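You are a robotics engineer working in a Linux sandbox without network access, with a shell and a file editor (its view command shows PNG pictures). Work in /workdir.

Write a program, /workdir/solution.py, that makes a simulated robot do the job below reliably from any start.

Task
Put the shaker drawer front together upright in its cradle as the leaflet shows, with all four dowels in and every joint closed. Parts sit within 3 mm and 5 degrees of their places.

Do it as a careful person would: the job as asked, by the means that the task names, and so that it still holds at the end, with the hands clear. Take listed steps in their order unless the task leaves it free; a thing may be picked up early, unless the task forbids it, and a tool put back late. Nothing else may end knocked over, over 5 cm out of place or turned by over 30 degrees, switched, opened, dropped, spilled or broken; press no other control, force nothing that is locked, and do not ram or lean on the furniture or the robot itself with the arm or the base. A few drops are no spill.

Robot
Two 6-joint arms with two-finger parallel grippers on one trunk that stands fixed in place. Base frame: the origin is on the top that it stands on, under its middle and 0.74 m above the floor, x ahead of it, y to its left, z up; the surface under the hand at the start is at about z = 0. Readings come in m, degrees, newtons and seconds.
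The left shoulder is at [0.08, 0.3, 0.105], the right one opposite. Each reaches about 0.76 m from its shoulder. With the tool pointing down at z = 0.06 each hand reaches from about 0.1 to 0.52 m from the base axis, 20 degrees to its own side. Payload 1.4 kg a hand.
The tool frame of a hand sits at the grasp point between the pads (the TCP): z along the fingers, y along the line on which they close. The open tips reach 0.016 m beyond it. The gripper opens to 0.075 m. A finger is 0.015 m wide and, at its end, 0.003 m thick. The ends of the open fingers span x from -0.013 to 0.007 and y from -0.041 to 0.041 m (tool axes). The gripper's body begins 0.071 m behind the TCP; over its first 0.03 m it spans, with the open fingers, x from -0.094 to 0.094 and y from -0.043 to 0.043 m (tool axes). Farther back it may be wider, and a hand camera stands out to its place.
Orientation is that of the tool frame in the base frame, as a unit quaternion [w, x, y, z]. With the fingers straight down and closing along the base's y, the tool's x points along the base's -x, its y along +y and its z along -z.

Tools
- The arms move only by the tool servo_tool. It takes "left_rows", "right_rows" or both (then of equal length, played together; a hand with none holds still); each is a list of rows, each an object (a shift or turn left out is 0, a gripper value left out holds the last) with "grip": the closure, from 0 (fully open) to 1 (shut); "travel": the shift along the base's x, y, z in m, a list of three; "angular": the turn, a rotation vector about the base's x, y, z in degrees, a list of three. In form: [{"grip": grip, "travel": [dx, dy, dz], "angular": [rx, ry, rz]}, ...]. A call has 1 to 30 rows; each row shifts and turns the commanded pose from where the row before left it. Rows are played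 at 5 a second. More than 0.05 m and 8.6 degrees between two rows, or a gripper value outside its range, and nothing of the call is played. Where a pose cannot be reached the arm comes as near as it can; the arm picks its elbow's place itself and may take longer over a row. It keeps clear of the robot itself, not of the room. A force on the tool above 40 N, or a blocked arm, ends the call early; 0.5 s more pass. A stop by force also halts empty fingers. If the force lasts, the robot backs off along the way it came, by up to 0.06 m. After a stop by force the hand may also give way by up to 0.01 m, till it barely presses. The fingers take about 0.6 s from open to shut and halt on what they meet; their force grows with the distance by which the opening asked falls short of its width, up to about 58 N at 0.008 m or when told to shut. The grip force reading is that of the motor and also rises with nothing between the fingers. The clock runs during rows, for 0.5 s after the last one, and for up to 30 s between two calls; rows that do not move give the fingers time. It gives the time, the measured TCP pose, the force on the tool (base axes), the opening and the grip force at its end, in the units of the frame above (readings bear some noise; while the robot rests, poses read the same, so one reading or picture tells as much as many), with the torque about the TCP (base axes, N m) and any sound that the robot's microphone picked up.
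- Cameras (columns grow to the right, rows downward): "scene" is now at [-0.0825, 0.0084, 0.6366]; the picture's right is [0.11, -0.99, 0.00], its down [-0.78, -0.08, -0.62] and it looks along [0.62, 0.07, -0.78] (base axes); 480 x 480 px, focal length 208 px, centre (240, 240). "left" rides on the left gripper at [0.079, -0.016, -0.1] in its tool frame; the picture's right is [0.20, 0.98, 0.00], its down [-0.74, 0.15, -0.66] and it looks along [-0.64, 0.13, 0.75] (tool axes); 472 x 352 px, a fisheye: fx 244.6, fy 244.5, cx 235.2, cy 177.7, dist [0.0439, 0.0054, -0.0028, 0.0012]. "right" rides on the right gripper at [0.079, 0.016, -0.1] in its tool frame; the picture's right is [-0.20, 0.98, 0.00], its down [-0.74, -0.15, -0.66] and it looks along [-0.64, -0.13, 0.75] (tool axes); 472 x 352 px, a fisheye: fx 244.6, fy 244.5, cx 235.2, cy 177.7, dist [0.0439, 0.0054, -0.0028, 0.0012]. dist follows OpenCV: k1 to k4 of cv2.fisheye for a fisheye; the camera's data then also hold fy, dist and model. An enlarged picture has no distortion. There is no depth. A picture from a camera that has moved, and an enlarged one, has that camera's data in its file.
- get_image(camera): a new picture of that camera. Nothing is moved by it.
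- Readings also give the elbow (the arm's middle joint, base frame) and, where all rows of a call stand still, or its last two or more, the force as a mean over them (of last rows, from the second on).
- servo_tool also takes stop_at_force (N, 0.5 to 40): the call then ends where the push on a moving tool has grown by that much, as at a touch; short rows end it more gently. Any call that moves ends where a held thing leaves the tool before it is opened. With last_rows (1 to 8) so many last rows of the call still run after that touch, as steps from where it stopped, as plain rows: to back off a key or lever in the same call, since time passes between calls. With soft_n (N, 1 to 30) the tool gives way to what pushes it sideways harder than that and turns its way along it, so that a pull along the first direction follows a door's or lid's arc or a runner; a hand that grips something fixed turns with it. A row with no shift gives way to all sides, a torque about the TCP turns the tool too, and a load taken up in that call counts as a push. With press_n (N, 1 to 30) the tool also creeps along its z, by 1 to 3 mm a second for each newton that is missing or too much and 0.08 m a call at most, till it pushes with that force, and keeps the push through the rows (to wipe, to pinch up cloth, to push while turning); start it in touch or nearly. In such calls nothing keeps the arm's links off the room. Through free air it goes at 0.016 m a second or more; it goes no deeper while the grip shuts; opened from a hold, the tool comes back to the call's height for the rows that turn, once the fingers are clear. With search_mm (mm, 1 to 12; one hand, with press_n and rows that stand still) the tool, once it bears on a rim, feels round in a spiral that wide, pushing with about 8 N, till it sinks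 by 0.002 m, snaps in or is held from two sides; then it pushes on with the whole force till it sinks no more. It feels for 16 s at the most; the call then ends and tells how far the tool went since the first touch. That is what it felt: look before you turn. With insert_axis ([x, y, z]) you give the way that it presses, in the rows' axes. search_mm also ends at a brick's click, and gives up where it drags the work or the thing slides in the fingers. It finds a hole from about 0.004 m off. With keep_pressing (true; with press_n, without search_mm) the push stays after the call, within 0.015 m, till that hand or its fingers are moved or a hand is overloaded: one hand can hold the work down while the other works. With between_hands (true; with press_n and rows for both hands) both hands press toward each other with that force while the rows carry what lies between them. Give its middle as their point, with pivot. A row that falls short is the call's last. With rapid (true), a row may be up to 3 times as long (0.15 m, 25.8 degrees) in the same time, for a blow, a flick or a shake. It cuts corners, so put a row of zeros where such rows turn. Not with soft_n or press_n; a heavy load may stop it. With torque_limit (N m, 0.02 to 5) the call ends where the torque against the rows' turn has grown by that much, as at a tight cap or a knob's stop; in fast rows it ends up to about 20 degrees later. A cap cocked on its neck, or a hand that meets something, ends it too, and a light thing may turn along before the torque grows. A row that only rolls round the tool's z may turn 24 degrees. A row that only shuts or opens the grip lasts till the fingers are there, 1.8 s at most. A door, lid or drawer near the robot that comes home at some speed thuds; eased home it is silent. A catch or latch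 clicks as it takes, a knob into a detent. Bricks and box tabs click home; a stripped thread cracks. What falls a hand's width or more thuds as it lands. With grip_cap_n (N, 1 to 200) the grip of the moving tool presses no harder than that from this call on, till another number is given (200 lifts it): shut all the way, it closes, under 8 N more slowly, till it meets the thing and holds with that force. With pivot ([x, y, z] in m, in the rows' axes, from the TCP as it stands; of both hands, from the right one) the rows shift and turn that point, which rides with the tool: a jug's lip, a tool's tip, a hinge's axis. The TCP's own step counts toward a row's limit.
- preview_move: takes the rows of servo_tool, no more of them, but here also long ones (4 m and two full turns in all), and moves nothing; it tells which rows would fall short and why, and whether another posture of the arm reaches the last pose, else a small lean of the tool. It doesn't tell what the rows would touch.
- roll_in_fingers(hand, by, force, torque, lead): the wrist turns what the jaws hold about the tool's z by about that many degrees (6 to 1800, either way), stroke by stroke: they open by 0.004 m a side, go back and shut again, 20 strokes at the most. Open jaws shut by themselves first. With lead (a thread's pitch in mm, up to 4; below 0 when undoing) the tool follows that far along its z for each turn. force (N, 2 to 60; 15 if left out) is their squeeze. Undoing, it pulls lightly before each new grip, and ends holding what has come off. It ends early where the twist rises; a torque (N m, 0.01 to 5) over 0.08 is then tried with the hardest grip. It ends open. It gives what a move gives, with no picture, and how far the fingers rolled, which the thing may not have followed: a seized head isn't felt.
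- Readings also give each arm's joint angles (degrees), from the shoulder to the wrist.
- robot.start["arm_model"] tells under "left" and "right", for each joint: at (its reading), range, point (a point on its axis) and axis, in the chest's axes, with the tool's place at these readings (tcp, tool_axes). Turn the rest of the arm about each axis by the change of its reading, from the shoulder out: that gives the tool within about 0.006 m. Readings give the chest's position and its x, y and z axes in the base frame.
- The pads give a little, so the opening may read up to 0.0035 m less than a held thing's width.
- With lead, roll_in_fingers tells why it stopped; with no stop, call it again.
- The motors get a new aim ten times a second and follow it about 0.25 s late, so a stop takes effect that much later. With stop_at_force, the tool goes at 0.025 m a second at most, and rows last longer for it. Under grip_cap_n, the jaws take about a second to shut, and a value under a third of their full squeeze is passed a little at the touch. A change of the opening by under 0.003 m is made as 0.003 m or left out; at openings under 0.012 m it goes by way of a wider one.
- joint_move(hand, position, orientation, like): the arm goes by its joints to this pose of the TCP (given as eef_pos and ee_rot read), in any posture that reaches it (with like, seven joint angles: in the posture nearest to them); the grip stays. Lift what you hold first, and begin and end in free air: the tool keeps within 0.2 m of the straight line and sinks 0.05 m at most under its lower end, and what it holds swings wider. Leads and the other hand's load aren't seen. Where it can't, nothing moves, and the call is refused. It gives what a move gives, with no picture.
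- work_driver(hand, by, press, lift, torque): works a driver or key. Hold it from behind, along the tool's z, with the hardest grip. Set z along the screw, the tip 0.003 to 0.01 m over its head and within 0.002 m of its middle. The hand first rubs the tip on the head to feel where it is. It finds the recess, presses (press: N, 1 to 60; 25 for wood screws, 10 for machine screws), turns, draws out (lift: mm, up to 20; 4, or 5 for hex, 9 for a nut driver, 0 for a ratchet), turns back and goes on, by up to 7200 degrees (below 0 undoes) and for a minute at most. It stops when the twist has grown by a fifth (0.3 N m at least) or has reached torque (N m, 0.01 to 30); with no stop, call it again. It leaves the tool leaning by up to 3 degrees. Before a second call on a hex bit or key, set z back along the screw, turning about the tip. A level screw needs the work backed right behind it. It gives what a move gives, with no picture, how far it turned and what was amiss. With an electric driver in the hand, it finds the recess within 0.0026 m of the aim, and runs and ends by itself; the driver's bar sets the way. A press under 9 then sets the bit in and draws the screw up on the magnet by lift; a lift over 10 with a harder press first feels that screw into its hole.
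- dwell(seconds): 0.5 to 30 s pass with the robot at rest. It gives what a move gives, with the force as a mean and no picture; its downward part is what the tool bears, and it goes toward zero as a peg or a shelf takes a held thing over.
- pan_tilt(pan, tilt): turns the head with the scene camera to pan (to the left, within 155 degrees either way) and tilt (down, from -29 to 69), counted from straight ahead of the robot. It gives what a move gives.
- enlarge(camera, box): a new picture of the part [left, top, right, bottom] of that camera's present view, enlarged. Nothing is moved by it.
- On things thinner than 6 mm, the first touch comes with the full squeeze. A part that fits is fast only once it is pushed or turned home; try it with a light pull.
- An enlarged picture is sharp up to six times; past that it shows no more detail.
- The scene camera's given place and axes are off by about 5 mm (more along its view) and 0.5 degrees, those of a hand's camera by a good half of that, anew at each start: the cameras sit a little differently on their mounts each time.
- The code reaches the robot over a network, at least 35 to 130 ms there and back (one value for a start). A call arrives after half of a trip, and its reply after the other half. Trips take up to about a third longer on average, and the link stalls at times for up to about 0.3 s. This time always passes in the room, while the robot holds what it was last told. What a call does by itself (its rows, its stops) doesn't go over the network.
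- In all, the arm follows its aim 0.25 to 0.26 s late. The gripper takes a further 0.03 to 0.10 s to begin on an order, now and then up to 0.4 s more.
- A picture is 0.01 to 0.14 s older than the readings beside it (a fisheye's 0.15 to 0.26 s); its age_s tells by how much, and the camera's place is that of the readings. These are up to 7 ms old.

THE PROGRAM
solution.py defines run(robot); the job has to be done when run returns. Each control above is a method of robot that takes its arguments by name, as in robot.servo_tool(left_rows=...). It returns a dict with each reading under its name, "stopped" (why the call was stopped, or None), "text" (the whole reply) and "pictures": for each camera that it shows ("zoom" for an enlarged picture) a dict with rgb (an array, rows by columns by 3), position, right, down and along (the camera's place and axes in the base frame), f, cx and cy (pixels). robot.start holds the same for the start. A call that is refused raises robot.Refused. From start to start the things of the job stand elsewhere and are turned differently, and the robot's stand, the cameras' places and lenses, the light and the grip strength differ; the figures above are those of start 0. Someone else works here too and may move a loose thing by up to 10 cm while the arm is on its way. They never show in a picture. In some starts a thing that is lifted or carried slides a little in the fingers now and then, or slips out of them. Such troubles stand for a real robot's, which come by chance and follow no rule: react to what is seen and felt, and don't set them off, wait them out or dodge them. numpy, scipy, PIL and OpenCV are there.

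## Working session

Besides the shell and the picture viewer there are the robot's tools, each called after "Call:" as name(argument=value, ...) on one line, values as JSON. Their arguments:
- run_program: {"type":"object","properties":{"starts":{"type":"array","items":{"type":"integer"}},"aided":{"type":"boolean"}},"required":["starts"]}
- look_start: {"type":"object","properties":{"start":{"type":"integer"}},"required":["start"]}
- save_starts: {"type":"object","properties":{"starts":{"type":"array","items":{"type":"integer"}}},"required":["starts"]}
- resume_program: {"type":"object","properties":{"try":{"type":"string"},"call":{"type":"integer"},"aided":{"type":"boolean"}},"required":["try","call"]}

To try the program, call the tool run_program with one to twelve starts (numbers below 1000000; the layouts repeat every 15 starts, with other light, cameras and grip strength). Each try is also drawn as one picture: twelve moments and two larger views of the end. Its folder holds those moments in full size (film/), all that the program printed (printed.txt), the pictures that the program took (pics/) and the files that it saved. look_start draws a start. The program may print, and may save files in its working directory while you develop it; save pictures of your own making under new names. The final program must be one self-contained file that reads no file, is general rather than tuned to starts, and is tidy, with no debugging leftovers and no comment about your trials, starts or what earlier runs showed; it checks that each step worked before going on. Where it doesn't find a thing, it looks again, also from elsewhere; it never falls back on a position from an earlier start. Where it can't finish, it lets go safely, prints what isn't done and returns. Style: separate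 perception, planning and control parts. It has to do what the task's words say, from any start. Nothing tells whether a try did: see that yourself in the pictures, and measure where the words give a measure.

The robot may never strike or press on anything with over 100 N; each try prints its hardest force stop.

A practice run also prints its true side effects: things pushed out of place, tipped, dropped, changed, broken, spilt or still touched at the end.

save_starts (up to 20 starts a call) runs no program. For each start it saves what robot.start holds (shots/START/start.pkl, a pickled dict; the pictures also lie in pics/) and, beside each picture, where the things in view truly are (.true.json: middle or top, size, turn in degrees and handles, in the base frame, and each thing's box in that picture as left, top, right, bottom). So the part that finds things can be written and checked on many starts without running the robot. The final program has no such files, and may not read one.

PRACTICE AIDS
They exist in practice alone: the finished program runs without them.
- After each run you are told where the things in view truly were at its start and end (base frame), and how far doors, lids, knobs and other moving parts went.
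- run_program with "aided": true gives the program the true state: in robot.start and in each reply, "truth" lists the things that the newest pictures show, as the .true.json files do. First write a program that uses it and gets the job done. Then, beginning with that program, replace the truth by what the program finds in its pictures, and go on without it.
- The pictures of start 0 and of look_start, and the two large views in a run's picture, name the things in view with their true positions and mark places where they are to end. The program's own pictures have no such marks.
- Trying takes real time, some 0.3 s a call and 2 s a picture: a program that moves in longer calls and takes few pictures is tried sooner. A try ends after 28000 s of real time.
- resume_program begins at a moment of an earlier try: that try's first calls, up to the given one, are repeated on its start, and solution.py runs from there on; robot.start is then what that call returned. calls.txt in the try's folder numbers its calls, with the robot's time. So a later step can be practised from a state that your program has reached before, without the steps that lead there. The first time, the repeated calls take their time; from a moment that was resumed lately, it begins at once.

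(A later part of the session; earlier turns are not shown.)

```bash
cd /workdir; cat src/d_world.py
```

```text
from c_search import *
# ======================================================================================
# Perception: what is known of where everything is
# ======================================================================================

HALF_X, HALF_Y, HALF_Z = turn(x=math.pi), turn(y=math.pi), turn(z=math.pi)
CONTENTS = {STILE_HOLDER: [("stile", STILE, shift(-0.085, 0, 0.064)), ("muntin", MUNTIN, shift(0, 0, 0.064)),
                           ("stile", STILE, shift(0.085, 0, 0.064) @ HALF_Z)],
            PANEL_HOLDER: [("panel", PANEL, shift(0, e * 0.042, 0.0604)) for e in SIDES],
            DOWEL_HOLDER: [("dowel", DOWEL, shift(x * MM, 0, 0.025)) for x in (-60, -20, 20, 60)]}
ROLLS = {RAIL: turn(x=math.pi / 2), STILE: turn(z=math.pi / 2), MUNTIN: turn(z=math.pi / 2)}  # onto the next side
WELL_SEEN, UNSEEN = 0.5, 0.25  # shares of an outline that are found where a thing is there, and where it is gone
ENOUGH_POINTS = 12  # of an outline, to tell the one from the other
TOOL_DOUBT = spread(2.5, 0.6)  # how far off a tool may be in a fit that looks right

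# How far a part in the work may be from its place, along and about its own axes, in mm and degrees.
PLAY = {RAIL: (0.8, 0.4, 20, 0.3, 3, 0.15), STILE: (0.7, 0.5, 20, 0.3, 0.5, 1), MUNTIN: (30, 0.5, 20, 0.3, 0.5, 2),
        PANEL: (3, 0.5, 100, 0.4, 3, 0.3), DOWEL: (0.8, 0.6, 20, 1, 1, 5)}
DOWEL_ROOM = 2 * MM  # by which a dowel goes deeper than half its length


class Placement(Frame):
    """A frame with the belief of how it stands on a base frame or, without one, in the world.

    `slack` is the uncertainty that comes on top from one look to the next, and `doubt` is how far the
    frame may be off when the pictures speak against the belief. Both are given in the frame's own axes."""

    def __init__(self, relative, covariance, slack, base=None, doubt=np.zeros((6, 6))):
        self.relative, self.covariance, self.slack, self.base, self.doubt = relative, covariance, slack, base, doubt
        self.predict()

    def ride(self):
        self.T = self.relative if self.base is None else self.base.T @ self.relative

    def predict(self):
        if self.base is not None:
            self.base.predict()
        self.ride()
        return self.T

    def tie(self):
        return Tie(self, self.covariance + self.slack, self.base, self.relative)

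    def confined(self, relative):
        """The nearest pose that the frame can have."""
        return relative

    def put(self, T):
        self.relative = self.confined(T if self.base is None else inverse(self.base.T) @ T)
        self.ride()

    def learn(self, fit):
        self.covariance = fit.covariance(self, self.base)
        self.put(self.T)

    def move_to(self, relative):
        self.relative, self.covariance = relative, self.covariance + 0.1 * self.doubt
        self.ride()

    def redefine(self, change):
        """Puts the frame at `change` in its former axes, as for a turn that leaves a part looking the same."""
        self.relative = self.relative @ change
        self.covariance, self.slack, self.doubt = seen_from(change, self.covariance, self.slack, self.doubt)
        self.ride()


class Seating(Placement):
    """The placement of a part in the work, whose joints leave it little play."""

    def __init__(self, relative, nominal, play, base):
        self.nominal, self.play = nominal, np.array(play) * STEP_UNITS
        covariance = np.diag(np.minimum(self.play, (2.5, 1, 0.6, 1, 0.5, 1) * STEP_UNITS) ** 2)
        doubt = np.diag(np.minimum(self.play, (8, 1, play[2] / 3, 1, 1.5, 1) * STEP_UNITS) ** 2)
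        super().__init__(self.confined(relative, 1.0), covariance, 0.02 * covariance, base, doubt)

    def confined(self, relative, leeway=2.0):
        T = nudged(self.nominal, np.clip(step_between(self.nominal, relative), -leeway * self.play, leeway * self.play))
        T[2, 3] = max(T[2, 3], self.nominal[2, 3] - DOWEL_ROOM)
        return T


def seen_from(T, *covariances):
    """Covariances of a frame, put into the axes of a frame that rides on it at T."""
    return [carried(T) @ covariance @ carried(T).T for covariance in covariances]


class ToolPlacement(Placement):
    """Where a tool truly is for given joint readings: a Kalman filter over the errors of the arm.

    Its state is an offset and a give under load for each joint, a shift of the arm's foot, and a
    further error of each joint that changes as the arm moves."""

    STEADY = np.r_[np.array([1.2, 1.2, 1.2, 2, 2, 2]) * DEG, np.array([0, 0.15, 0.2, 0.8, 0.8, 0.8]) * DEG,
                   np.array([7, 7, 3]) * MM]
    USUAL_GIVE = 0.07 * DEG  # of shoulder and elbow, for each N m
    WANDER = np.array([0.25, 0.25, 0.3, 0.5, 0.5, 0.5]) * DEG

    def __init__(self, chain, q):
        self.nominal, self.chain, self.q, self.base = chain, copy.copy(chain), q, None
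        self.state, self.errors = np.zeros(21), np.diag(np.r_[self.STEADY, self.WANDER] ** 2)
        self.state[7:9], self.push = self.USUAL_GIVE, 0.0
        self.predict()

    def _mixing(self, q):
        load = self.chain.weight_torques(q) + self.chain.force_torques(q, self.push * UP)
        return np.hstack([np.eye(6), np.diag(load), np.zeros((6, 3)), np.eye(6)])

    def joint_errors(self, q):
        return self._mixing(q) @ self.state

    def pose_at(self, q):
        return self.chain.forward(q + self.joint_errors(q))

    def readings_for(self, posture):
        """The joint readings at which the arm truly has this posture."""
        return posture - self.joint_errors(posture - self.joint_errors(posture))

    def moved_to(self, q):
        kept = np.r_[np.ones(15), np.full(6, math.exp(-np.linalg.norm(q - self.q) / (60 * DEG)))]
        self.state, self.q = self.state * kept, q
        self.errors = self.errors * np.outer(kept, kept) + np.diag(np.r_[self.STEADY, self.WANDER] ** 2 * (1 - kept ** 2))
        self.loosen(0.15)

    def loosen(self, share):
        """Allows for a change in the arm that its readings do not show, as from a load or a push."""
        now = np.diag(self.errors)[15:]
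        self.errors[15:, 15:] += np.diag((share * self.WANDER) ** 2 * np.maximum(1 - now / (2 * self.WANDER) ** 2, 0))

    def predict(self):
        self.T = self.pose_at(self.q)
        return self.T

    def _slope(self):
        H = self.chain.jacobian(self.q + self.joint_errors(self.q)) @ self._mixing(self.q)
        H[:3, 12:15] = self.T[:3, :3].T
        return H

    def tie(self):
        H = self._slope()
        return Tie(self, H @ self.errors @ H.T + spread(0.05, 0.02), None, self.pose_at(self.q))

    def learn(self, fit):
        H = self._slope()
        expected = H @ self.errors @ H.T + spread(0.05, 0.02)
        gain = self.errors @ H.T @ np.linalg.inv(expected)
        for _ in range(2):
            self.state = self.state + gain @ step_between(self.pose_at(self.q), self.T)
            self.chain.base = self.nominal.base + self.state[12:15]
        self.errors = self.errors - gain @ (expected - fit.covariance(self)) @ gain.T
        off = self.joint_errors(self.q)
        self.chain.low, self.chain.high = self.nominal.low + np.maximum(off, 0), self.nominal.high + np.minimum(off, 0)


class Thing(Body):
    """A body of the job. `support` is the thing or arm that it rests in, or None for the table.

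    `seen` is the share of its outline that the last telling pictures bore out, and `home` is where it was found."""

    def __init__(self, name, shape):
        super().__init__(name, shape, None)
        self.support, self.home, self.seen = None, None, 1.0

    def stand(self, T):
        covariance, slack, doubt = seen_from(pose(T[:3, :3]), spread((10, 10, 0.2), (0.2, 0.2, 5)),
                                             spread((0.2, 0.2, 0), (0, 0, 0.05)), spread((8, 8, 0), (0, 0, 4)))
        lengthwise = spread((35 if self.shape is RAIL else 0, 0, 0), 0)
        self.frame, self.support = Placement(T, covariance, slack, None, doubt + lengthwise), None

    def rest_in(self, holder, relative):
        self.frame = Placement(relative, spread((0.7, 0.5, 0.3), (1.5, 1.0, 1.0)), spread(0.1, 0.15), holder.frame,
                               spread((2, 2, 5), 2.5))
        self.support = holder

    def sit_in(self, cradle, nominal):
        self.frame = Seating(inverse(cradle.T) @ self.frame.predict(), nominal, PLAY[self.shape], cradle.frame)
        self.support = cradle

    def ride_on(self, arm):
        """The fingers centre a part and square it up. It can still slide along their pads and turn between them."""
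        relative = inverse(arm.T) @ self.T
        closing = relative[1, :3]
        squared = closing * [1, 1, 0] if self.shape is DOWEL else closing * (np.abs(closing) == np.abs(closing).max())
        relative = pose(rotation(np.cross(relative[:3, :3] @ unit(squared), [0, 1, 0]))) @ relative
        relative[1, 3] = 0.0
        covariance, slack, doubt = seen_from(relative, spread((1.2, 0.3, 1.2), (0.5, 2, 0.5)),
                                             spread((0.2, 0.04, 0.2), (0.08, 0.3, 0.08)),
                                             spread((8, 0.1, 9), (0.2, 6, 0.2)))
        self.frame, self.support = Placement(relative, covariance, slack, arm.tool, doubt), arm


class World:
    """The things of the job."""

    def __init__(self):
        self.leaflet, self.cradle = Thing("leaflet", LEAFLET), Thing("cradle", CRADLE)
        self.holders = [Thing(name, shape) for name, shape in (
            ("stile holder", STILE_HOLDER), ("panel holder", PANEL_HOLDER), ("dowel holder", DOWEL_HOLDER))]
        self.parts = [Thing("rail", RAIL) for _ in range(2)]
        for holder in self.holders:
            for name, shape, _ in CONTENTS[holder.shape]:
                self.parts.append(Thing(name, shape))
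                self.parts[-1].support = holder
        self.everything = [self.leaflet, self.cradle] + self.parts[:2] + self.holders + self.parts[2:]
        self.table, self.table_top = None, None

    def set_table(self, bounds):
        self.table = bounds
        self.table_top = Body("table", Shape([box(*bounds.T / MM, (-20, 0), "table")]), Frame(np.eye(4)))

    def things(self):
        """The things whose place is known, each with its pose brought up to date."""
        known = [thing for thing in self.everything if thing.frame is not None]
        for thing in known:
            if isinstance(thing.support, Thing):
                thing.frame.base = thing.support.frame
            thing.frame.predict()
        return known

    def contents(self, holder):
        return [part for part in self.parts if part.support is holder]

    def misplaced(self):
        """The things that the pictures do not show where they should be, but for those that go with another."""
        gone = [thing for thing in self.everything if thing.support is None and (not thing.frame or thing.seen < WELL_SEEN)]
        return gone + [part for part in self.parts
                       if isinstance(part.support, Thing) and part.support not in gone and part.seen < UNSEEN]


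class Sighting:
    """Brings the beliefs into line with pictures that were all taken while nothing moved."""

    def __init__(self, world, robot_bodies, pictures):
        self.things, self.pictures, self.last = world.things(), list(pictures), None
        self.scene = self.things + robot_bodies + [world.table_top]
        for picture in self.pictures:
            picture.frame.predict()

    def fit(self, bodies, reaches):
        views = [(picture, [body for body in bodies if shows(picture, body)]) for picture in self.pictures]
        frames = [picture.frame for picture in self.pictures] + [body.frame for _, shown in views for body in shown]
        for frame in frames:
            if frame.base is not None and frame.base not in frames:
                frames.append(frame.base)
        self.last = Fit(views, self.scene, [frame.tie() for frame in dict.fromkeys(frames)]).run(reaches)
        for thing in self.things:
            if thing.frame not in frames:
                thing.frame.ride()

    def doubtful(self):
        """The things that the pictures should show clearly, and do not show where the last fit has them."""
        supports = [(thing, *self.last.support(thing)) for thing in self.things]
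        return [thing for thing, share, count in supports if count >= ENOUGH_POINTS and share < WELL_SEEN]

    def try_poses(self, thing, poses, looseness, margin, reaches=(6, 3, 2)):
        """Moves the thing to the best of these poses, each refined by a fit, if the pictures bear that one
        out better by `margin` than the pose that the thing is believed to have. Tells whether they did."""
        frame, believed, results = thing.frame, thing.frame.relative, []
        frame.ride()
        for T, extra in [(frame.T, 0.0)] + [(T, looseness) for T in poses]:
            frame.put(T)
            tie = Tie(frame, frame.covariance + frame.slack + extra, frame.base)
            fit = Fit([(picture, [thing]) for picture in self.pictures], self.scene, [tie]).run(reaches)
            results.append((fit.evidence(), frame.T))
        evidence, T = max(results[1:], key=lambda result: result[0])
        is_better = evidence > results[0][0] + margin + 0.05 * abs(evidence)
        if is_better:
            frame.put(T)
            frame.covariance = frame.covariance + looseness
        else:
            frame.relative, frame.T = believed, results[0][1]
        for other in self.things:
            if other.support is thing:
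                other.frame.ride()
        return is_better

    def search_near(self, thing):
        """Looks for a thing all around its believed pose. Tells whether it had moved."""
        frame = thing.frame
        frame.ride()
        outlines = [o for o in (Outline(picture, thing, self.scene, 10.0) for picture in self.pictures) if len(o.points)]
        if not outlines:
            return False
        poses = best_poses(frame.T, frame.doubt, lambda poses: sum(outline.merits(poses) for outline in outlines))
        return self.try_poses(thing, poses, 0.1 * frame.doubt, 8)

    def tell_side(self, part):
        """Checks which way round its length a loose part is. Tells whether that is not as believed so far."""
        if part.shape not in ROLLS or isinstance(part.frame, Seating):
            return False
        rolls = [np.linalg.matrix_power(ROLLS[part.shape], quarters) for quarters in (2, 1, 3)]
        if part.support:
            return part.shape is not MUNTIN and self.try_poses(part, [part.T @ rolls[0]], spread(0.5, 0.5), 12, (2, 2))
        believed, eye, results = part.frame, self.pictures[0].frame.T[:3, 3], []
        for T in [believed.T @ roll for roll in [np.eye(4)] + rolls]:
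            T[:3, 3] += (T[:3, 3] - eye) * (np.abs(T[2, :3]) @ part.shape.high - T[2, 3]) / (T[2, 3] - eye[2])
            part.stand(T)
            self.search_near(part)
            fit = Fit([(picture, [part]) for picture in self.pictures], self.scene, [part.frame.tie()]).run((3, 2))
            results.append((fit.evidence(), part.frame))
        evidence, frame = max(results[1:], key=lambda result: result[0])
        is_better = evidence > results[0][0] + 12 + 0.05 * abs(evidence)
        part.frame = frame if is_better else believed
        part.frame.put(part.T)
        return is_better

    def search_tool(self, tool, bodies):
        """Tries other poses of a tool, in case its camera has taken some edges for their neighbours."""
        outlines = [o for o in self.last.outlines
                    if o.picture.frame.base is tool and tool not in (o.body.frame, o.body.frame.base)]
        if sum(len(o.points) for o in outlines) < 3 * ENOUGH_POINTS:
            return
        begun, evidence = {frame: frame.T for frame in self.last.frames}, self.last.evidence()
        results = [(evidence + 10 + 0.03 * abs(evidence), self.last, begun)]
        for T in best_poses(tool.T, TOOL_DOUBT, lambda poses: sum(
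                o.merits(tool.T @ np.linalg.inv(poses) @ o.body.T) for o in outlines)):
            for frame, at in begun.items():
                frame.T = T @ inverse(begun[tool]) @ at if tool in (frame, frame.base) else at
            self.fit(bodies, (3, 3, 2))
            results.append((self.last.evidence(), self.last, {frame: frame.T for frame in self.last.frames}))
        _, self.last, poses = max(results, key=lambda result: result[0])
        for frame, T in poses.items():
            frame.T = T

    def settle(self, extra_bodies=()):
        """Searches for the things that do not fit, leaves out those that still do not, and learns from the rest."""
        bodies = self.things + list(extra_bodies)
        suspects = self.doubtful()
        if suspects:
            self.fit([body for body in bodies if body not in suspects], (4, 2))
            for thing in suspects:
                self.search_near(thing)
            self.fit(bodies, (4, 3, 2))
            suspects = self.doubtful()
        for thing in self.things:
            share, count = self.last.support(thing)
            if count >= ENOUGH_POINTS:
                thing.seen = share
        if suspects:
            self.fit([body for body in bodies if body not in suspects], (3, 2))
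        self.accept()

    def accept(self):
        for frame in self.last.frames:
            frame.learn(self.last)


def best_poses(T, doubt, merits):
    """A few poses around T, within the doubt, that have the best merits. They are found in ever closer samples."""
    random, along_axes = np.random.default_rng(0), np.diag(np.sqrt(np.diag(doubt)))[:3]
    steps, straight = np.zeros((1, 6)), (np.linspace(-3, 3, 140)[:, None, None] * along_axes).reshape(-1, 6)
    for scale, count in ((1.0, 1300), (0.3, 600), (0.1, 300)):
        offsets = scale * random.multivariate_normal(np.zeros(6), doubt, count)
        steps = np.vstack([steps, steps[random.integers(len(steps), size=count)] + offsets]
                          + [steps[0] + straight] * (scale > 0.1))
        poses = np.tile(np.eye(4), (len(steps), 1, 1))
        poses[:, :3, :3], poses[:, :3, 3] = Rotation.from_rotvec(steps[:, 3:]).as_matrix(), steps[:, :3]
        oddness = (steps @ np.linalg.pinv(doubt) * steps).sum(1)
        best = np.argsort(0.5 * oddness - merits(T @ poses))[:12]
        steps, poses = steps[best], T @ poses[best]
    return poses[::5]


def shows(picture, body):
    """Whether a body lies in a picture, at least in part, and large enough to be measured."""
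    local = transform(inverse(picture.frame.T) @ body.T, body.shape.skin(0.03))
    pixels = picture.pixels(local[local[:, 2] > 0.02])
    return picture.contains(pixels).sum() > 0 and np.ptp(pixels, axis=0).max() > 14
```

```bash
cd /workdir; cat src/e_space.py src/f_plans.py
```

```text
from d_world import *
# ======================================================================================
# Planning: free space and paths through it
# ======================================================================================

PARKED = np.radians([0, -35, 95, 15, 0, 0])
LINKS = [Shape([box((-r, r), (-r, r), (-r, length + r), "robot")]) for r, length in ((42, 264), (38, 252), (45, 74))]
ARM_FOOT = Shape([box((-48, 48), (-48, 48), (0, 140), "robot"), box((-40, 40), (-100, 100), (0, 8), "robot")])
POLE = Shape([box((-25, 25), (-25, 25), (0, 700), "robot"), box((-50, 50), (-50, 50), (0, 60), "robot")])
STALK = Shape([box((-15, 70), (-22, 22), (-140, -112), "robot"), box((62, 96), (-32, 32), (-120, -83), "robot")])
NOTICED = 0.04  # clearances beyond this are all alike


def gripper_bodies(tool, opening):
    """The gripper as bodies on the tool's frame."""
    fingers = [Body("finger", FINGERS[side], tool, shift(y=side * opening / 2)) for side in SIDES]
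    return fingers + [Body("palm", PALM, tool), Body("camera", STALK, tool)]


def link_bodies(chain, q):
    """The links of an arm between its foot and its gripper."""
    return [Body("link", shape, Frame(pose(about(2, q[0]) @ about(1, pitch), place)))
            for shape, pitch, place in zip(LINKS, chain.pitches(q), chain.joints_at(q))]


def tool_spheres(opening, camera):
    """Centres and radii of spheres that cover the gripper, in the tool's axes."""
    fingers = np.vstack([FINGERS[side].skin(0.012) + [0, side * opening / 2, 0] for side in SIDES])
    palm = np.array(list(itertools.product((-75, -40, -5), (-28, 0, 28), (-85,)))) * MM
    motor = np.array([(-44, 0, z) for z in (-115, -145)]) * MM
    stalk = np.linspace(motor[1], camera, 6)[2:-1]
    groups = ((fingers, np.clip(-0.08 * fingers[:, 2], 1 * MM, 4 * MM)), (palm, 0.026), (motor, 0.038),
              (stalk, 0.013), (camera[None], 0.022))
    return np.vstack([g for g, _ in groups]), np.concatenate([np.broadcast_to(r, len(g)) for g, r in groups])


class Obstacles:
    """Bodies as sets of boxes, and perhaps the table, for telling how far spheres are from them."""

    def __init__(self, bodies, table=None):
        self.table, self.bodies = table, []
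        for body in bodies:
            corners = body.corners()
            boxes = [(s.centre, s.half) for s in body.shape.solids]
            self.bodies.append((corners.min(0), corners.max(0), inverse(body.T), *map(np.array, zip(*boxes))))

    def gaps(self, centres, radii):
        """The least gap for each row of spheres."""
        gaps = np.full(centres.shape[:2], NOTICED)
        if self.table is not None:
            beyond = np.maximum(self.table[0, 1] - centres[..., 1], centres[..., 1] - self.table[1, 1])
            gaps = np.minimum(gaps, np.minimum(centres[..., 2] + 2 * MM, 0.08 - beyond) - radii)
        flat, reach = centres.reshape(-1, 3), np.broadcast_to(radii, gaps.shape).reshape(-1)
        low, high, gaps = flat - (reach + NOTICED)[:, None], flat + (reach + NOTICED)[:, None], gaps.reshape(-1)
        lowest, highest = low.min(0), high.max(0)
        for body_low, body_high, to_body, middles, halves in self.bodies:
            if (lowest < body_high).all() and (highest > body_low).all():
                near = np.flatnonzero((low < body_high).all(1) & (high > body_low).all(1))
                out = np.abs(transform(to_body, flat[near])[:, None] - middles) - halves
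                distance = np.linalg.norm(np.maximum(out, 0), axis=2) + np.minimum(out.max(2), 0)
                gaps[near] = np.minimum(gaps[near], distance.min(1) - reach[near])
        return gaps.reshape(centres.shape[:2]).min(1)


class Space:
    """Tells how clear one arm, with its gripper and load, is of the things around it."""

    def __init__(self, chain, spheres, obstacles):
        self.chain, self.obstacles = chain, obstacles
        self.centres, self.radii = spheres

    def clearance(self, q):
        """The least gap in each of the postures q."""
        tool, joints = placed(self.chain.forward(q), self.centres), self.chain.joints_at(q)
        share = np.linspace(0, 1, 7)[:, None]
        arm = np.concatenate([joints[:, i, None] * (1 - share) + joints[:, i + 1, None] * share for i in (0, 1)], 1)
        outward = (about(2, q[:, 0]) @ about(1, q[:, 1:4].sum(1)))[:, :, 0]
        wrist = np.stack([joints[:, 3], joints[:, 3] - 0.06 * outward], 1)
        foot = np.broadcast_to(self.chain.base * np.array([[1, 1, 0.3], [1, 1, 0.8]]), (len(q), 2, 3))
        own = np.concatenate([foot, arm[:, :11]], 1)
        squares = (tool ** 2).sum(2)[:, :, None] + (own ** 2).sum(2)[:, None] - 2 * tool @ own.transpose(0, 2, 1)
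        to_own = (np.sqrt(np.maximum(squares.min(2), 0)) - self.radii).min(1) - 0.048
        return np.minimum.reduce([to_own, self.obstacles.gaps(tool, self.radii),
                                  self.obstacles.gaps(np.concatenate([arm[:, 3:], wrist], 1), 0.045)])


def joint_line(a, b, step=2 * DEG):
    return np.linspace(a, b, 2 + int(np.abs(b - a).max() / step))


class PathFinder:
    """Joint paths that keep a wide berth, except near their ends, where less may be all there is."""

    def __init__(self, space, start, goal, berth, random):
        self.space, self.chain, self.ends, self.berth = space, space.chain, np.array([start, goal]), berth
        self.end_gaps = np.minimum(space.clearance(self.ends), berth) - 3 * MM
        self.end_margins = np.minimum(self.chain.margin(self.ends), 2 * DEG) - 0.5 * DEG
        self.random = random

    def is_free(self, a, b):
        q = joint_line(a, b)
        away = np.abs(q[:, None] - self.ends).max(2)
        if (self.chain.margin(q) < self.end_margins.min()).any():
            return False
        needed = np.minimum((self.end_gaps + 0.05 * away).min(1), self.berth)
        return all((self.space.clearance(q[part]) >= needed[part]).all()
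                   for part in (slice(2, None, 4), slice(None)) if len(q[part]))

    def find(self, tries=400):
        """Grows a tree of postures from either end until they meet. None if they do not."""
        start, goal = self.ends
        if self.is_free(start, goal):
            return [start, goal]
        for via in self._raised_routes():
            route = [start, *via, goal]
            if all(self.is_free(a, b) for a, b in zip(route, route[1:])):
                return self._shortened(route)
        trees = [[(end, None)] for end in self.ends]
        for attempt in range(tries):
            near = self.ends[attempt % 2] + self.random.normal(0, 0.1 + 0.5 * self.random.random(), 6)
            tip = self._grow(trees[attempt % 2], np.clip(near, self.chain.low, self.chain.high), 25 * DEG)
            joined = tip and self._grow(trees[1 - attempt % 2], tip[0], math.inf)
            if joined:
                first, second = (tip, joined) if attempt % 2 == 0 else (joined, tip)
                return self._shortened(self._branch(first)[::-1] + self._branch(second)[1:])
        return None

    def _raised_routes(self):
        for lift in (10, 20, 35):
            yield [np.clip(q + np.radians([0, -lift, 0, 0, 0, 0]), self.chain.low, self.chain.high) for q in self.ends]

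    def _grow(self, tree, toward, stride):
        parent = min(tree, key=lambda node: np.linalg.norm(node[0] - toward))
        q = parent[0] + (toward - parent[0]) * min(1.0, stride / max(np.abs(toward - parent[0]).max(), 1e-9))
        if not self.is_free(parent[0], q):
            return None
        tree.append((q, parent))
        return tree[-1]

    @staticmethod
    def _branch(node):
        postures = []
        while node:
            postures.append(node[0])
            node = node[1]
        return postures

    def _shortened(self, route):
        kept = [0]
        while kept[-1] < len(route) - 1:
            kept.append(next(i for i in range(len(route) - 1, kept[-1], -1)
                             if i == kept[-1] + 1 or self.is_free(route[kept[-1]], route[i])))
        return [route[i] for i in kept]
from e_space import *
# ======================================================================================
# Planning: the places of the parts
# ======================================================================================

# For each kind of part: the pushes to try while it is held, the push of the fingertips afterwards, both in N,
# the x of the points that are pressed, and the greatest height over its seat at which it counts as home.
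Seat = collections.namedtuple("Seat", "pushes press points home")
SEATS = {RAIL: Seat((3, 7, 12), 28, (-150 * MM, 150 * MM), 1.2 * MM),
         STILE: Seat((3, 7, 12, 18), 20, (-16 * MM,), 1.2 * MM),
         MUNTIN: Seat((3, 7, 12), 15, (0.0,), 1.2 * MM),
         PANEL: Seat((3, 7, 12), 15, (0.0,), 1.5 * MM),
         DOWEL: Seat((13, 19, 26), 32, (0.0,), 0.0)}


def about_point(point, T):
    return pose(None, point) @ T @ pose(None, -point)


def ends_of(shape):
    """Points near the two ends of a part, in its own axes."""
    return np.array([[e * shape.high[0] * 0.85, 0, 0] for e in SIDES])


class Gate:
    """A place where a part on its way down has to enter what takes it, from no more than `play` mm off.

    `aims` lists each slot whose part takes it (None for the cradle) with the x and z of the mouth, in mm.
    The part gets there `height` mm above its seat, `aside` mm along x and tilted by `tilt` degrees about y.
    With a `pivot`, it comes down by turning about a point that many mm along x from the mouth."""

    def __init__(self, aims, height, play, aside=0.0, tilt=0.0, pivot=math.inf, depth=5.0):
        self.takers = [slot for slot, _, _ in aims]
        self.points = np.array([(x, 0, CRADLE_FLOOR + z) for _, x, z in aims]) * MM
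        self.height, self.play, self.aside, self.depth = height * MM, play * MM, aside * MM, depth * MM
        self.tilt, self.pivot, self.tries = tilt * DEG, pivot * MM, 0

    def offset(self, above):
        """What takes the part from its seat to where its tips are this high over the mouths, in the cradle's axes."""
        tilted = about_point(self.points[0], turn(y=self.tilt + above / self.pivot))
        return shift(z=above) @ tilted @ shift(self.aside, 0, self.height)

    def mouths(self, cradle):
        """Where the mouths truly are."""
        return np.array([transform(slot.assembly() if slot else cradle.T, point)
                         for slot, point in zip(self.takers, self.points)])

    def axes(self, cradle, bed):
        """The cradle's axes, moved in the level to fit the true mouths and the bottom rail `bed`."""
        found = transform(inverse(cradle.T), self.mouths(cradle))
        span = found[-1] - found[0] if len(found) > 1 else (inverse(cradle.T) @ bed.assembly())[:3, 0]
        return cradle.T @ flat_pose(*found.mean(0)[:2], math.atan2(span[1], span[0])) @ shift(*-self.points.mean(0)[:2])


class Slot:
    """The place of one part, in the cradle's axes, and the gates through which it has to be aimed on its way.

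    The part is clear of everything `clear` mm above the first gate. The last gate, or else `footing`,
    tells where its seat truly is."""

    def __init__(self, name, shape, x, z, gates, clear=0.0, attitude=np.eye(4), footing=None):
        self.name, self.shape, self.gates, self.clear, self.seat = name, shape, gates, clear * MM, SEATS[shape]
        self.footing = footing or gates[-1]
        self.nominal = shift(x * MM, 0, (CRADLE_FLOOR + z) * MM) @ attitude
        self.part, self.mendings = None, 0

    def assembly(self):
        """The cradle's axes as the part that sits here carries them."""
        return self.part.T @ inverse(self.nominal)


def panel_gates(e, muntin, stile):
    """A panel goes in one corner at a time: first into the muntin's groove, then into the stile's."""
    return [Gate([(muntin, e * 11, 140)], 99, 0.6, aside=e * 1.5, tilt=-e * 7.5, depth=7),
            Gate([(stile, e * 149, 140)], 99, 0.6, tilt=-e * 3.0, pivot=-e * 137)]


def assembly_steps():
    """The slots in the order of the leaflet."""
    names = {-1: "first", 1: "second"}
    bed = Slot("bottom rail", RAIL, 0, 25, [Gate([(None, e * 180, 22) for e in SIDES], 22, 2.5)])
    lower = {e: Slot(f"{names[e]} lower dowel", DOWEL, e * 165, 50, [Gate([(bed, e * 165, 50)], 19, 1.5)])
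             for e in SIDES}
    stiles = {e: Slot(f"{names[e]} stile", STILE, e * 165, 95, [Gate([(lower[e], e * 165, 69)], 19, 1.5)], 8,
                      attitude=HALF_Z if e > 0 else np.eye(4)) for e in SIDES}
    muntin = Slot("muntin", MUNTIN, 0, 95, [Gate([(bed, 0, 50)], 8, 1.2)])
    panels = [Slot(f"{names[e]} panel", PANEL, e * 80, 94.05, panel_gates(e, muntin, stiles[e]), 8,
                   footing=Gate([(bed, e * 80, 50)], 9, 0.6)) for e in SIDES]
    upper = {e: Slot(f"{names[e]} upper dowel", DOWEL, e * 165, 140, [Gate([(stiles[e], e * 165, 140)], 19, 1.5)], 8)
             for e in SIDES}
    top = Slot("top rail", RAIL, 0, 165, [Gate([(upper[e], e * 165, 159) for e in SIDES], 19, 1.5)], attitude=HALF_X)
    return [bed, *lower.values(), *stiles.values(), muntin, *panels, *upper.values(), top]


# ======================================================================================
# Planning: grasps
# ======================================================================================

FLIPS = np.array([np.eye(4), HALF_X, HALF_Y, HALF_Z])
SYMMETRIES = {RAIL: FLIPS[[0, 3]], STILE: FLIPS[:2], MUNTIN: FLIPS, PANEL: FLIPS,
              DOWEL: np.array([turn(z=a * DEG) @ flip for flip in FLIPS[:2] for a in range(0, 360, 10)])}
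FULL_OPENING = 75 * MM
FINGER_ROOM = 16 * MM  # by which the fingers open wider than what they take
PICK_LIFT = 26 * MM
BACK_OFF = 70 * MM  # of a hand from a part that the other hand holds
TIP_EDGES = np.array([[3.0, 0, 10.6], [-8.0, 0, 10.6]]) * MM  # the middles of the edges of the shut fingers' end
STIFFNESS = np.array([80.0, 80.0, 80.0, 10.0, 10.0, 10.0])  # of the joints, in N m a radian


class Grasp:
    """A pose of the tool on a part, the width that it holds, and how unwelcome it is."""

    def __init__(self, T, width, cost=0.0):
        self.T, self.width, self.cost = T, width, cost

    def on(self, flip):
        """The same grasp on the part turned over in a way that leaves it looking the same."""
        return Grasp(flip @ self.T, self.width, self.cost)


def pinches(attitude, points, width, tilts, set_back=(0,), cost=0.0):
    """Grasps from above that close along y, at points (x, z) of the part turned into this attitude."""
    return [Grasp(attitude @ shift(x * MM, 0, z * MM) @ turn(y=math.pi - tilt * DEG) @ shift(z=-back * MM), width * MM,
                  cost + (x / 60) ** 2 + min(((tilt - 15) / 30) ** 2, 2.0 + (tilt - 15) / 60) + 0.4 * back)
            for (x, z), tilt, back in itertools.product(points, range(*tilts, 5), set_back)]


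def grasps_of(shape):
    quarter, upright = turn(z=math.pi / 2), np.eye(4)
    along_rail = range(-100, 101, 20)
    if shape is RAIL:
        grasps = [g for flip in FLIPS[:2] for g in pinches(flip, [(x, 6) for x in along_rail], 19, (-20, 70))]
        grasps += [g for e in SIDES for g in pinches(turn(x=e * math.pi / 2), [(x, 4) for x in along_rail[1::2]], 50,
                                                     (-10, 45), cost=3.0)]
    elif shape is STILE:
        grasps = [g for flip in FLIPS[[0, 3]] for g in pinches(flip @ quarter, [(0, 30)], 50, (-20, 135), (0, 4))
                  + pinches(flip, [(0, 30)], 19, (-20, 135), cost=0.5)]
    elif shape is MUNTIN:
        grasps = (pinches(quarter, [(0, 30)], 40, (-20, 135), (0, 4))
                  + pinches(upright, [(0, 30)], 19, (-20, 135), cost=0.5))
    elif shape is PANEL:
        grasps = pinches(upright, list(itertools.product(range(-56, 57, 14), (42, 30, 18, 6))), 5.8, (-30, 115))
    else:
        grasps = pinches(upright, [(0, 15.5)], 9.5, (-20, 135), (0, 7))
    centres, radii = tool_spheres(0.0, np.array([0.079, 0.0, -0.1]))
    behind = radii > 0.01
    gaps = Obstacles([Body("part", shape, Frame(np.eye(4)))]).gaps(
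        placed(np.array([g.T for g in grasps]), centres[behind]), radii[behind])
    return [grasp for grasp, gap in zip(grasps, gaps) if gap > 4 * MM]


GRASPS = {shape: grasps_of(shape) for shape in SYMMETRIES}


def strain(margins, gaps=NOTICED):
    """How unwelcome postures are that come this near to the joints' limits and to other things."""
    cost = (np.maximum(14 * DEG - margins, 0) / (6 * DEG)) ** 2 + (np.maximum(12 * MM - gaps, 0) / (8 * MM)) ** 2
    return np.where((margins > 2 * DEG) & (gaps > 1 * MM), cost, np.inf)


def reach_costs(chain, camera, obstacles, shape, poses, grasps):
    """For each grasp: the least strain of holding the part in all these poses, and the turn of the part, among
    those that leave it looking the same, for which that holds. Without obstacles, only the joints count."""
    flips = SYMMETRIES[shape]
    q = chain.solve(np.array(poses)[:, None, None] @ flips[:, None] @ np.array([grasp.T for grasp in grasps]))
    margins = chain.margin(q).min(0)
    gaps, widths = np.full(margins.shape, NOTICED), np.array([grasp.width for grasp in grasps])
    for width in set(widths) if obstacles else ():
        chosen = (margins > 2 * DEG) & (widths == width)
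        if chosen.any():
            space = Space(chain, tool_spheres(width + FINGER_ROOM, camera), obstacles)
            gaps[chosen] = np.min([space.clearance(postures[chosen]) for postures in q], axis=0)
    costs = strain(margins, gaps) + 0.1 * (q[0, ..., 4] ** 2 + q[0, ..., 5] ** 2)
    return costs.min(0), flips[costs.argmin(0)]


def eased(chain, T, room=0.5 * DEG):
    """The tool pose T, leaned out from the shoulder as far as the joints need it."""
    out = unit((T[:3, 3] - chain.base) * [1, 1, 0])
    poses = np.array([about_point(T[:3, 3], pose(rotation(np.cross(out, UP) * a * DEG))) @ T for a in range(0, 60, 2)])
    return poses[np.argmax(np.minimum(chain.margin(chain.solve(poses)), room))]
```

```bash
cd /workdir; cat src/f2_planner.py
```

```text
from f_plans import *
# ======================================================================================
# Planning: which arm takes which part how
# ======================================================================================

HAND_OVER = 2.5  # the costs of these detours, in the terms of `strain`
SLIDING = 2.0
STOPPING_SHORT = {45 * MM: 2.5, 70 * MM: 6.0, 90 * MM: 10.0}  # letting a part go this high up in its grooves
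SLIDE_LIMITS = (38 * MM, 23 * DEG)  # how far from its own place a holder may be left
MEETING_SPACE = np.array([[0.12, -0.12, 0.16], [0.36, 0.12, 0.36]])


class Planner:
    """Weighs the ways in which the two arms can get a part from where it is to its slot."""

    def __init__(self, world, arms, bed):
        self.world, self.arms, self.bed = world, arms, bed
        self.fixtures = [Body("pole", POLE, Frame(shift(-0.1)))]
        self.random, self.whim = np.random.default_rng(0), 0.0

    def vary(self, costs):
        """With some whim, a plan that has failed is not made again in just the same way."""
        return costs + self.whim * self.random.random(np.shape(costs))

    def free_arms(self):
        return [arm for arm in self.arms if arm.held is None]

    def other(self, arm):
        return self.arms[1 - self.arms.index(arm)]

    def obstacles(self, arm, without=(), other_arm=True):
        bodies = [thing for thing in self.world.things() if thing is not arm.held and thing not in without]
        bodies += self.other(arm).bodies()[0 if other_arm else -1:]
        return Obstacles(bodies + self.fixtures, self.world.table)

    def space(self, arm, without=()):
        return Space(arm.chain, arm.spheres(), self.obstacles(arm, without))

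    def seat(self, slot):
        self.world.things()
        return slot.footing.axes(self.world.cradle, self.bed) @ slot.nominal

    def heights(self, slot, part):
        """How high the two ends of a part are above its seat."""
        seat, ends = self.seat(slot), ends_of(part.shape)
        return (transform(part.T, ends) - transform(seat, ends))[:, 2]

    def off_centre(self, slot, part):
        return abs((inverse(self.seat(slot)) @ part.T)[0, 3])

    def is_home(self, slot, leeway=0.0):
        is_centred = slot.shape is not MUNTIN or self.off_centre(slot, slot.part) < 2.2 * MM + leeway / 2
        return is_centred and self.heights(slot, slot.part).max() < slot.seat.home + leeway

    def at_gate(self, slot, gate, above):
        """The pose of a part whose tips are this high over the mouths of a gate."""
        self.world.things()
        axes = gate.axes(self.world.cradle, self.bed)
        rise = np.mean(gate.mouths(self.world.cradle)[:, 2] - transform(axes, gate.points)[:, 2])
        return shift(z=rise) @ axes @ gate.offset(above) @ slot.nominal

    def holding_costs(self, arm, shape, poses, grasps, without=()):
        obstacles = self.obstacles(arm, without, False)
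        return reach_costs(arm.chain, arm.camera.relative[:3, 3], obstacles, shape, poses, grasps)

    def pick_costs(self, arm, part, grasps):
        return self.holding_costs(arm, part.shape, [part.T, shift(z=PICK_LIFT) @ part.T], grasps, [part])

    def place_costs(self, arm, slot, grasps):
        first, last = slot.gates[0], slot.gates[-1]
        way_in = [self.at_gate(slot, first, slot.clear + 6 * MM), self.at_gate(slot, last, 0.0)]
        carried_parts = [other.held for other in self.arms]
        costs, flips = self.holding_costs(arm, slot.shape, [self.seat(slot)] + way_in, grasps, carried_parts)
        for height, extra in STOPPING_SHORT.items():
            if height < last.height and extra < costs.min() + 3:
                poses = [shift(z=height) @ self.seat(slot)] + way_in
                short, short_flips = self.holding_costs(arm, slot.shape, poses, grasps, carried_parts)
                is_better = short + extra < costs
                costs[is_better], flips[is_better] = short[is_better] + extra, short_flips[is_better]
        return costs + [grasp.cost for grasp in grasps], flips

    def prospects(self, slot):
        """For each arm: the cost of placing with each grasp, and that of doing so after handing over."""
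        direct = {arm: self.place_costs(arm, slot, GRASPS[slot.shape])[0] for arm in self.arms}
        return {arm: (direct[arm], HAND_OVER + min(direct[self.other(arm)].min(), HAND_OVER + direct[arm].min()))
                for arm in self.arms}

    @staticmethod
    def onward(prospect, grasps):
        direct, detour = prospect
        return np.minimum(direct, detour + 0.3 * np.array([grasp.cost for grasp in grasps]))

    def loose_parts(self, shape):
        return [part for part in self.world.parts
                if part.shape is shape and part.frame and part.support in [None] + self.world.holders]

    def pick(self, slot, prospects):
        """The cost, the arm, the part and the grasp of the best way to begin; None if there is none."""
        grasps, options = GRASPS[slot.shape], []
        for arm, part in itertools.product(self.arms, self.loose_parts(slot.shape)):
            costs, flips = self.pick_costs(arm, part, grasps)
            costs = self.vary(costs + self.onward(prospects[arm], grasps)) + 5 * (part.seen < UNSEEN)
            best = costs.argmin()
            if np.isfinite(costs[best]):
                options.append((costs[best], arm, part, grasps[best].on(flips[best])))
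        return min(options, key=lambda option: option[0], default=None)

    def repick(self, part, goal, without=()):
        """The arm and the grasp for moving a part from where it stands to a pose nearby; None if there is none."""
        grasps, options = GRASPS[part.shape], []
        poses = [part.T, goal, shift(z=PICK_LIFT / 2) @ part.T]
        for arm in self.free_arms():
            costs, flips = self.holding_costs(arm, part.shape, poses, grasps, [part, *without])
            costs = self.vary(costs + [grasp.cost for grasp in grasps])
            best = costs.argmin()
            if np.isfinite(costs[best]):
                options.append((costs[best], arm, grasps[best].on(flips[best])))
        return min(options, key=lambda option: option[0])[1:] if options else None

    def pressing(self, point, force):
        """The arm, the tool's axes and the point of its shut fingers for pressing down on a point; None if there is none."""
        tilts, yaws = (a.ravel() * DEG for a in np.meshgrid(np.r_[-55:-5:5, 10:60:5], np.arange(0, 360, 10)))
        poses = np.tile(np.eye(4), (len(tilts), 1, 1))
        poses[:, :3, :3] = about(2, yaws) @ about(1, math.pi - tilts)
        tips = TIP_EDGES[(poses[:, 2, 0] > 0).astype(int)]
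        poses[:, :3, 3] = point - np.einsum("nij,nj->ni", poses[:, :3, :3], tips)
        options = []
        for arm in self.free_arms():
            q = arm.chain.solve(np.array([shift(z=above * MM) @ poses for above in (0, 20)]))
            centres, radii = tool_spheres(0.0, arm.camera.relative[:3, 3])
            behind = centres[:, 2] < -5 * MM
            gaps = Space(arm.chain, (centres[behind], radii[behind]), self.obstacles(arm, (), False)).clearance(q[0])
            costs = self.vary(strain(arm.chain.margin(q).min(0), gaps) + (tilts / (30 * DEG)) ** 2 + q[0, :, 4] ** 2)
            for i in np.flatnonzero(np.isfinite(costs)):
                urged = q[0, i] + arm.chain.force_torques(q[0, i], -force * UP, tips[i]) / STIFFNESS
                options.append((costs[i] + strain(arm.chain.margin(urged) + 3 * DEG), arm, poses[i, :3, :3], tips[i]))
        best = min(options, key=lambda option: option[0], default=[math.inf])
        return best[1:] if np.isfinite(best[0]) else None

    def lookout(self, arm, spot):
        """A posture, high over the table, in which the hand's camera looks at a spot; None if there is none."""
        q = self.random.uniform(arm.chain.low + 8 * DEG, arm.chain.high - 8 * DEG, (20000, 6))
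        tools = arm.chain.forward(q)
        cameras = tools @ arm.camera.relative
        misses = np.linalg.norm(cameras[:, :3, 3] + 0.35 * cameras[:, :3, 2] - spot, axis=1) + 0.1 * cameras[:, 2, 2]
        q = q[np.argsort(misses + (arm.chain.margin(q) < 5 * DEG) + (tools[:, 2, 3] < 0.2))[:40]]
        return next(iter(q[self.space(arm).clearance(q) > 30 * MM]), None)

    def resting_place(self, arm):
        """A pose of the tool in which its load lies low, just over a free part of the table; None if there is none."""
        poses = arm.chain.forward(self.random.uniform(arm.chain.low, arm.chain.high, (40000, 6)))
        heights = placed(poses, transform(arm.held.frame.relative, arm.held.shape.corners))[..., 2]
        poses[:, 2, 3] += 3 * MM - heights.min(1)
        q = arm.chain.solve(poses)
        inland = np.minimum(poses[:, :2, 3] - self.world.table[0], self.world.table[1] - poses[:, :2, 3]).min(1)
        is_unfit = (arm.chain.margin(q) < 8 * DEG) | (inland < 0.15) | (poses[:, 0, 3] < 0.1) | (poses[:, 2, 2] > -0.5)
        chosen = np.argsort(np.ptp(heights, axis=1) + is_unfit)[:600]
        space = self.space(arm)
        is_free = space.clearance(q[chosen]) > 1 * MM
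        space.obstacles.table = None
        return next(iter(poses[chosen[is_free & (space.clearance(q[chosen]) > 30 * MM)]]), None)

    def better_place(self, holder, prospects):
        """Where near its home a holder lets its parts be taken best, one for each of the prospects.

        None if no place is worth the sliding."""
        parts = self.world.contents(holder)
        grasps = GRASPS[parts[0].shape]
        onward = [{arm: self.onward(prospect[arm], grasps) for arm in self.arms} for prospect in prospects]

        def cost_at(T):
            costs = np.full((len(parts), len(onward)), 30.0)
            for (row, part), arm in itertools.product(enumerate(parts), self.arms):
                at = T @ part.frame.relative
                picking = reach_costs(arm.chain, None, None, part.shape, [at, shift(z=PICK_LIFT) @ at], grasps)[0]
                costs[row] = np.minimum(costs[row], [(picking + rest[arm]).min() for rest in onward])
            return min(costs[order, range(len(order))].sum() for order in itertools.permutations(range(len(parts))))

        reach, swing = SLIDE_LIMITS
        others = Obstacles([thing for thing in self.world.things() if thing is not holder and thing not in parts]
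                           + [arm.bodies()[-1] for arm in self.arms])
        rim, options = holder.shape.skin(0.015), [(cost_at(holder.T) - SLIDING, None)]
        shifts = [(0, 0)] + [share * reach * np.array([math.cos(a), math.sin(a)])
                             for share in (0.5, 1.0) for a in np.arange(0, 360, 30) * DEG]
        for (x, y), yaw in itertools.product(shifts, np.linspace(-swing, swing, 7)):
            T = shift(x, y) @ holder.home @ turn(z=yaw)
            gaps = others.gaps(placed(np.array([blend(holder.T, T, share) for share in (0, 0.5, 1)]), rim), 0.0)
            if gaps[1:].min() > min(gaps[0], 12 * MM):
                options.append((cost_at(T) + 0.4 * (math.hypot(x, y) / reach) ** 2 + 0.4 * (yaw / swing) ** 2, T))
        return min(options, key=lambda option: option[0])[1]

    def meeting(self, giver, costs):
        """A posture in which the giver can hand its part over, and the grasp, cheap by `costs`, to take it with."""
        taker, part = self.other(giver), giver.held
        options = self._second_grasps(giver, costs)
        poses = np.tile(np.eye(4), (20000, 1, 1))
        poses[:, :3, :3] = Rotation.random(len(poses), random_state=0).as_matrix()
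        poses[:, :3, 3] = self.random.uniform(*MEETING_SPACE, (len(poses), 3))
        poses = poses @ inverse(part.frame.relative)
        backs = np.array([shift(z=-back) for back in (0, BACK_OFF, 1.5 * BACK_OFF)])
        giving = giver.chain.solve(poses @ backs[:2, None])
        chosen = np.flatnonzero(giver.chain.margin(giving).min(0) > 10 * DEG)
        chosen = chosen[Space(giver.chain, giver.spheres(), self.obstacles(giver, (), False)).clearance(giving[0, chosen])
                        > 30 * MM]
        if not options or not len(chosen):
            return None
        giving, poses = giving[:, chosen], poses[chosen]
        targets = (poses @ part.frame.relative)[:, None] @ np.array([grasp.T for grasp in options])
        taking = taker.chain.solve(targets @ backs[:, None, None])
        total = (strain(taker.chain.margin(taking).min(0)) + [grasp.cost for grasp in options]
                 + (strain(giver.chain.margin(giving).min(0)) + poses[:, 2, 2] + 5 * poses[:, 2, 3])[:, None]
                 + targets[..., 2, 2])
        bodies = [thing for thing in self.world.things() if thing is not part] + self.fixtures + giver.bodies()[-1:]
        spheres = tool_spheres(FULL_OPENING, taker.camera.relative[:3, 3])
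        for row, column in zip(*np.unravel_index(np.argsort(total, axis=None)[:300], total.shape)):
            obstacles = Obstacles(bodies + link_bodies(giver.chain, giving[0, row]), self.world.table)
            if np.isfinite(total[row, column]) and Space(taker.chain, spheres, obstacles).clearance(
                    taking[:, row, column]).min() > 25 * MM:
                return giving[0, row], options[column]
        return None

    def _second_grasps(self, giver, costs):
        """Grasps, with their costs, for which the giver's fingers leave room."""
        part = giver.held
        grasps = [Grasp(flip @ grasp.T, grasp.width, cost) for cost, grasp in zip(costs, GRASPS[part.shape])
                  if cost < costs.min() + 6 for flip in SYMMETRIES[part.shape]]
        grasps = [grasps[i] for i in self.random.permutation(len(grasps))[:1200]]
        if not grasps:
            return []
        gripper = Obstacles(gripper_bodies(Frame(np.eye(4)), giver.opening + FINGER_ROOM))
        centres, radii = tool_spheres(grasps[0].width + FINGER_ROOM, self.other(giver).camera.relative[:3, 3])
        poses = part.frame.relative @ np.array([grasp.T for grasp in grasps])
        apart = [poses] + [moved for back in (BACK_OFF / 2, BACK_OFF) for moved in (poses @ shift(z=-back), shift(z=back) @ poses)]
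        gaps = np.min([gripper.gaps(placed(moved, centres), radii) for moved in apart], axis=0)
        for grasp, crowding in zip(grasps, strain(np.inf, gaps / 2)):
            grasp.cost += crowding
        return sorted((grasp for grasp in grasps if np.isfinite(grasp.cost)), key=lambda grasp: grasp.cost)[:60]
```

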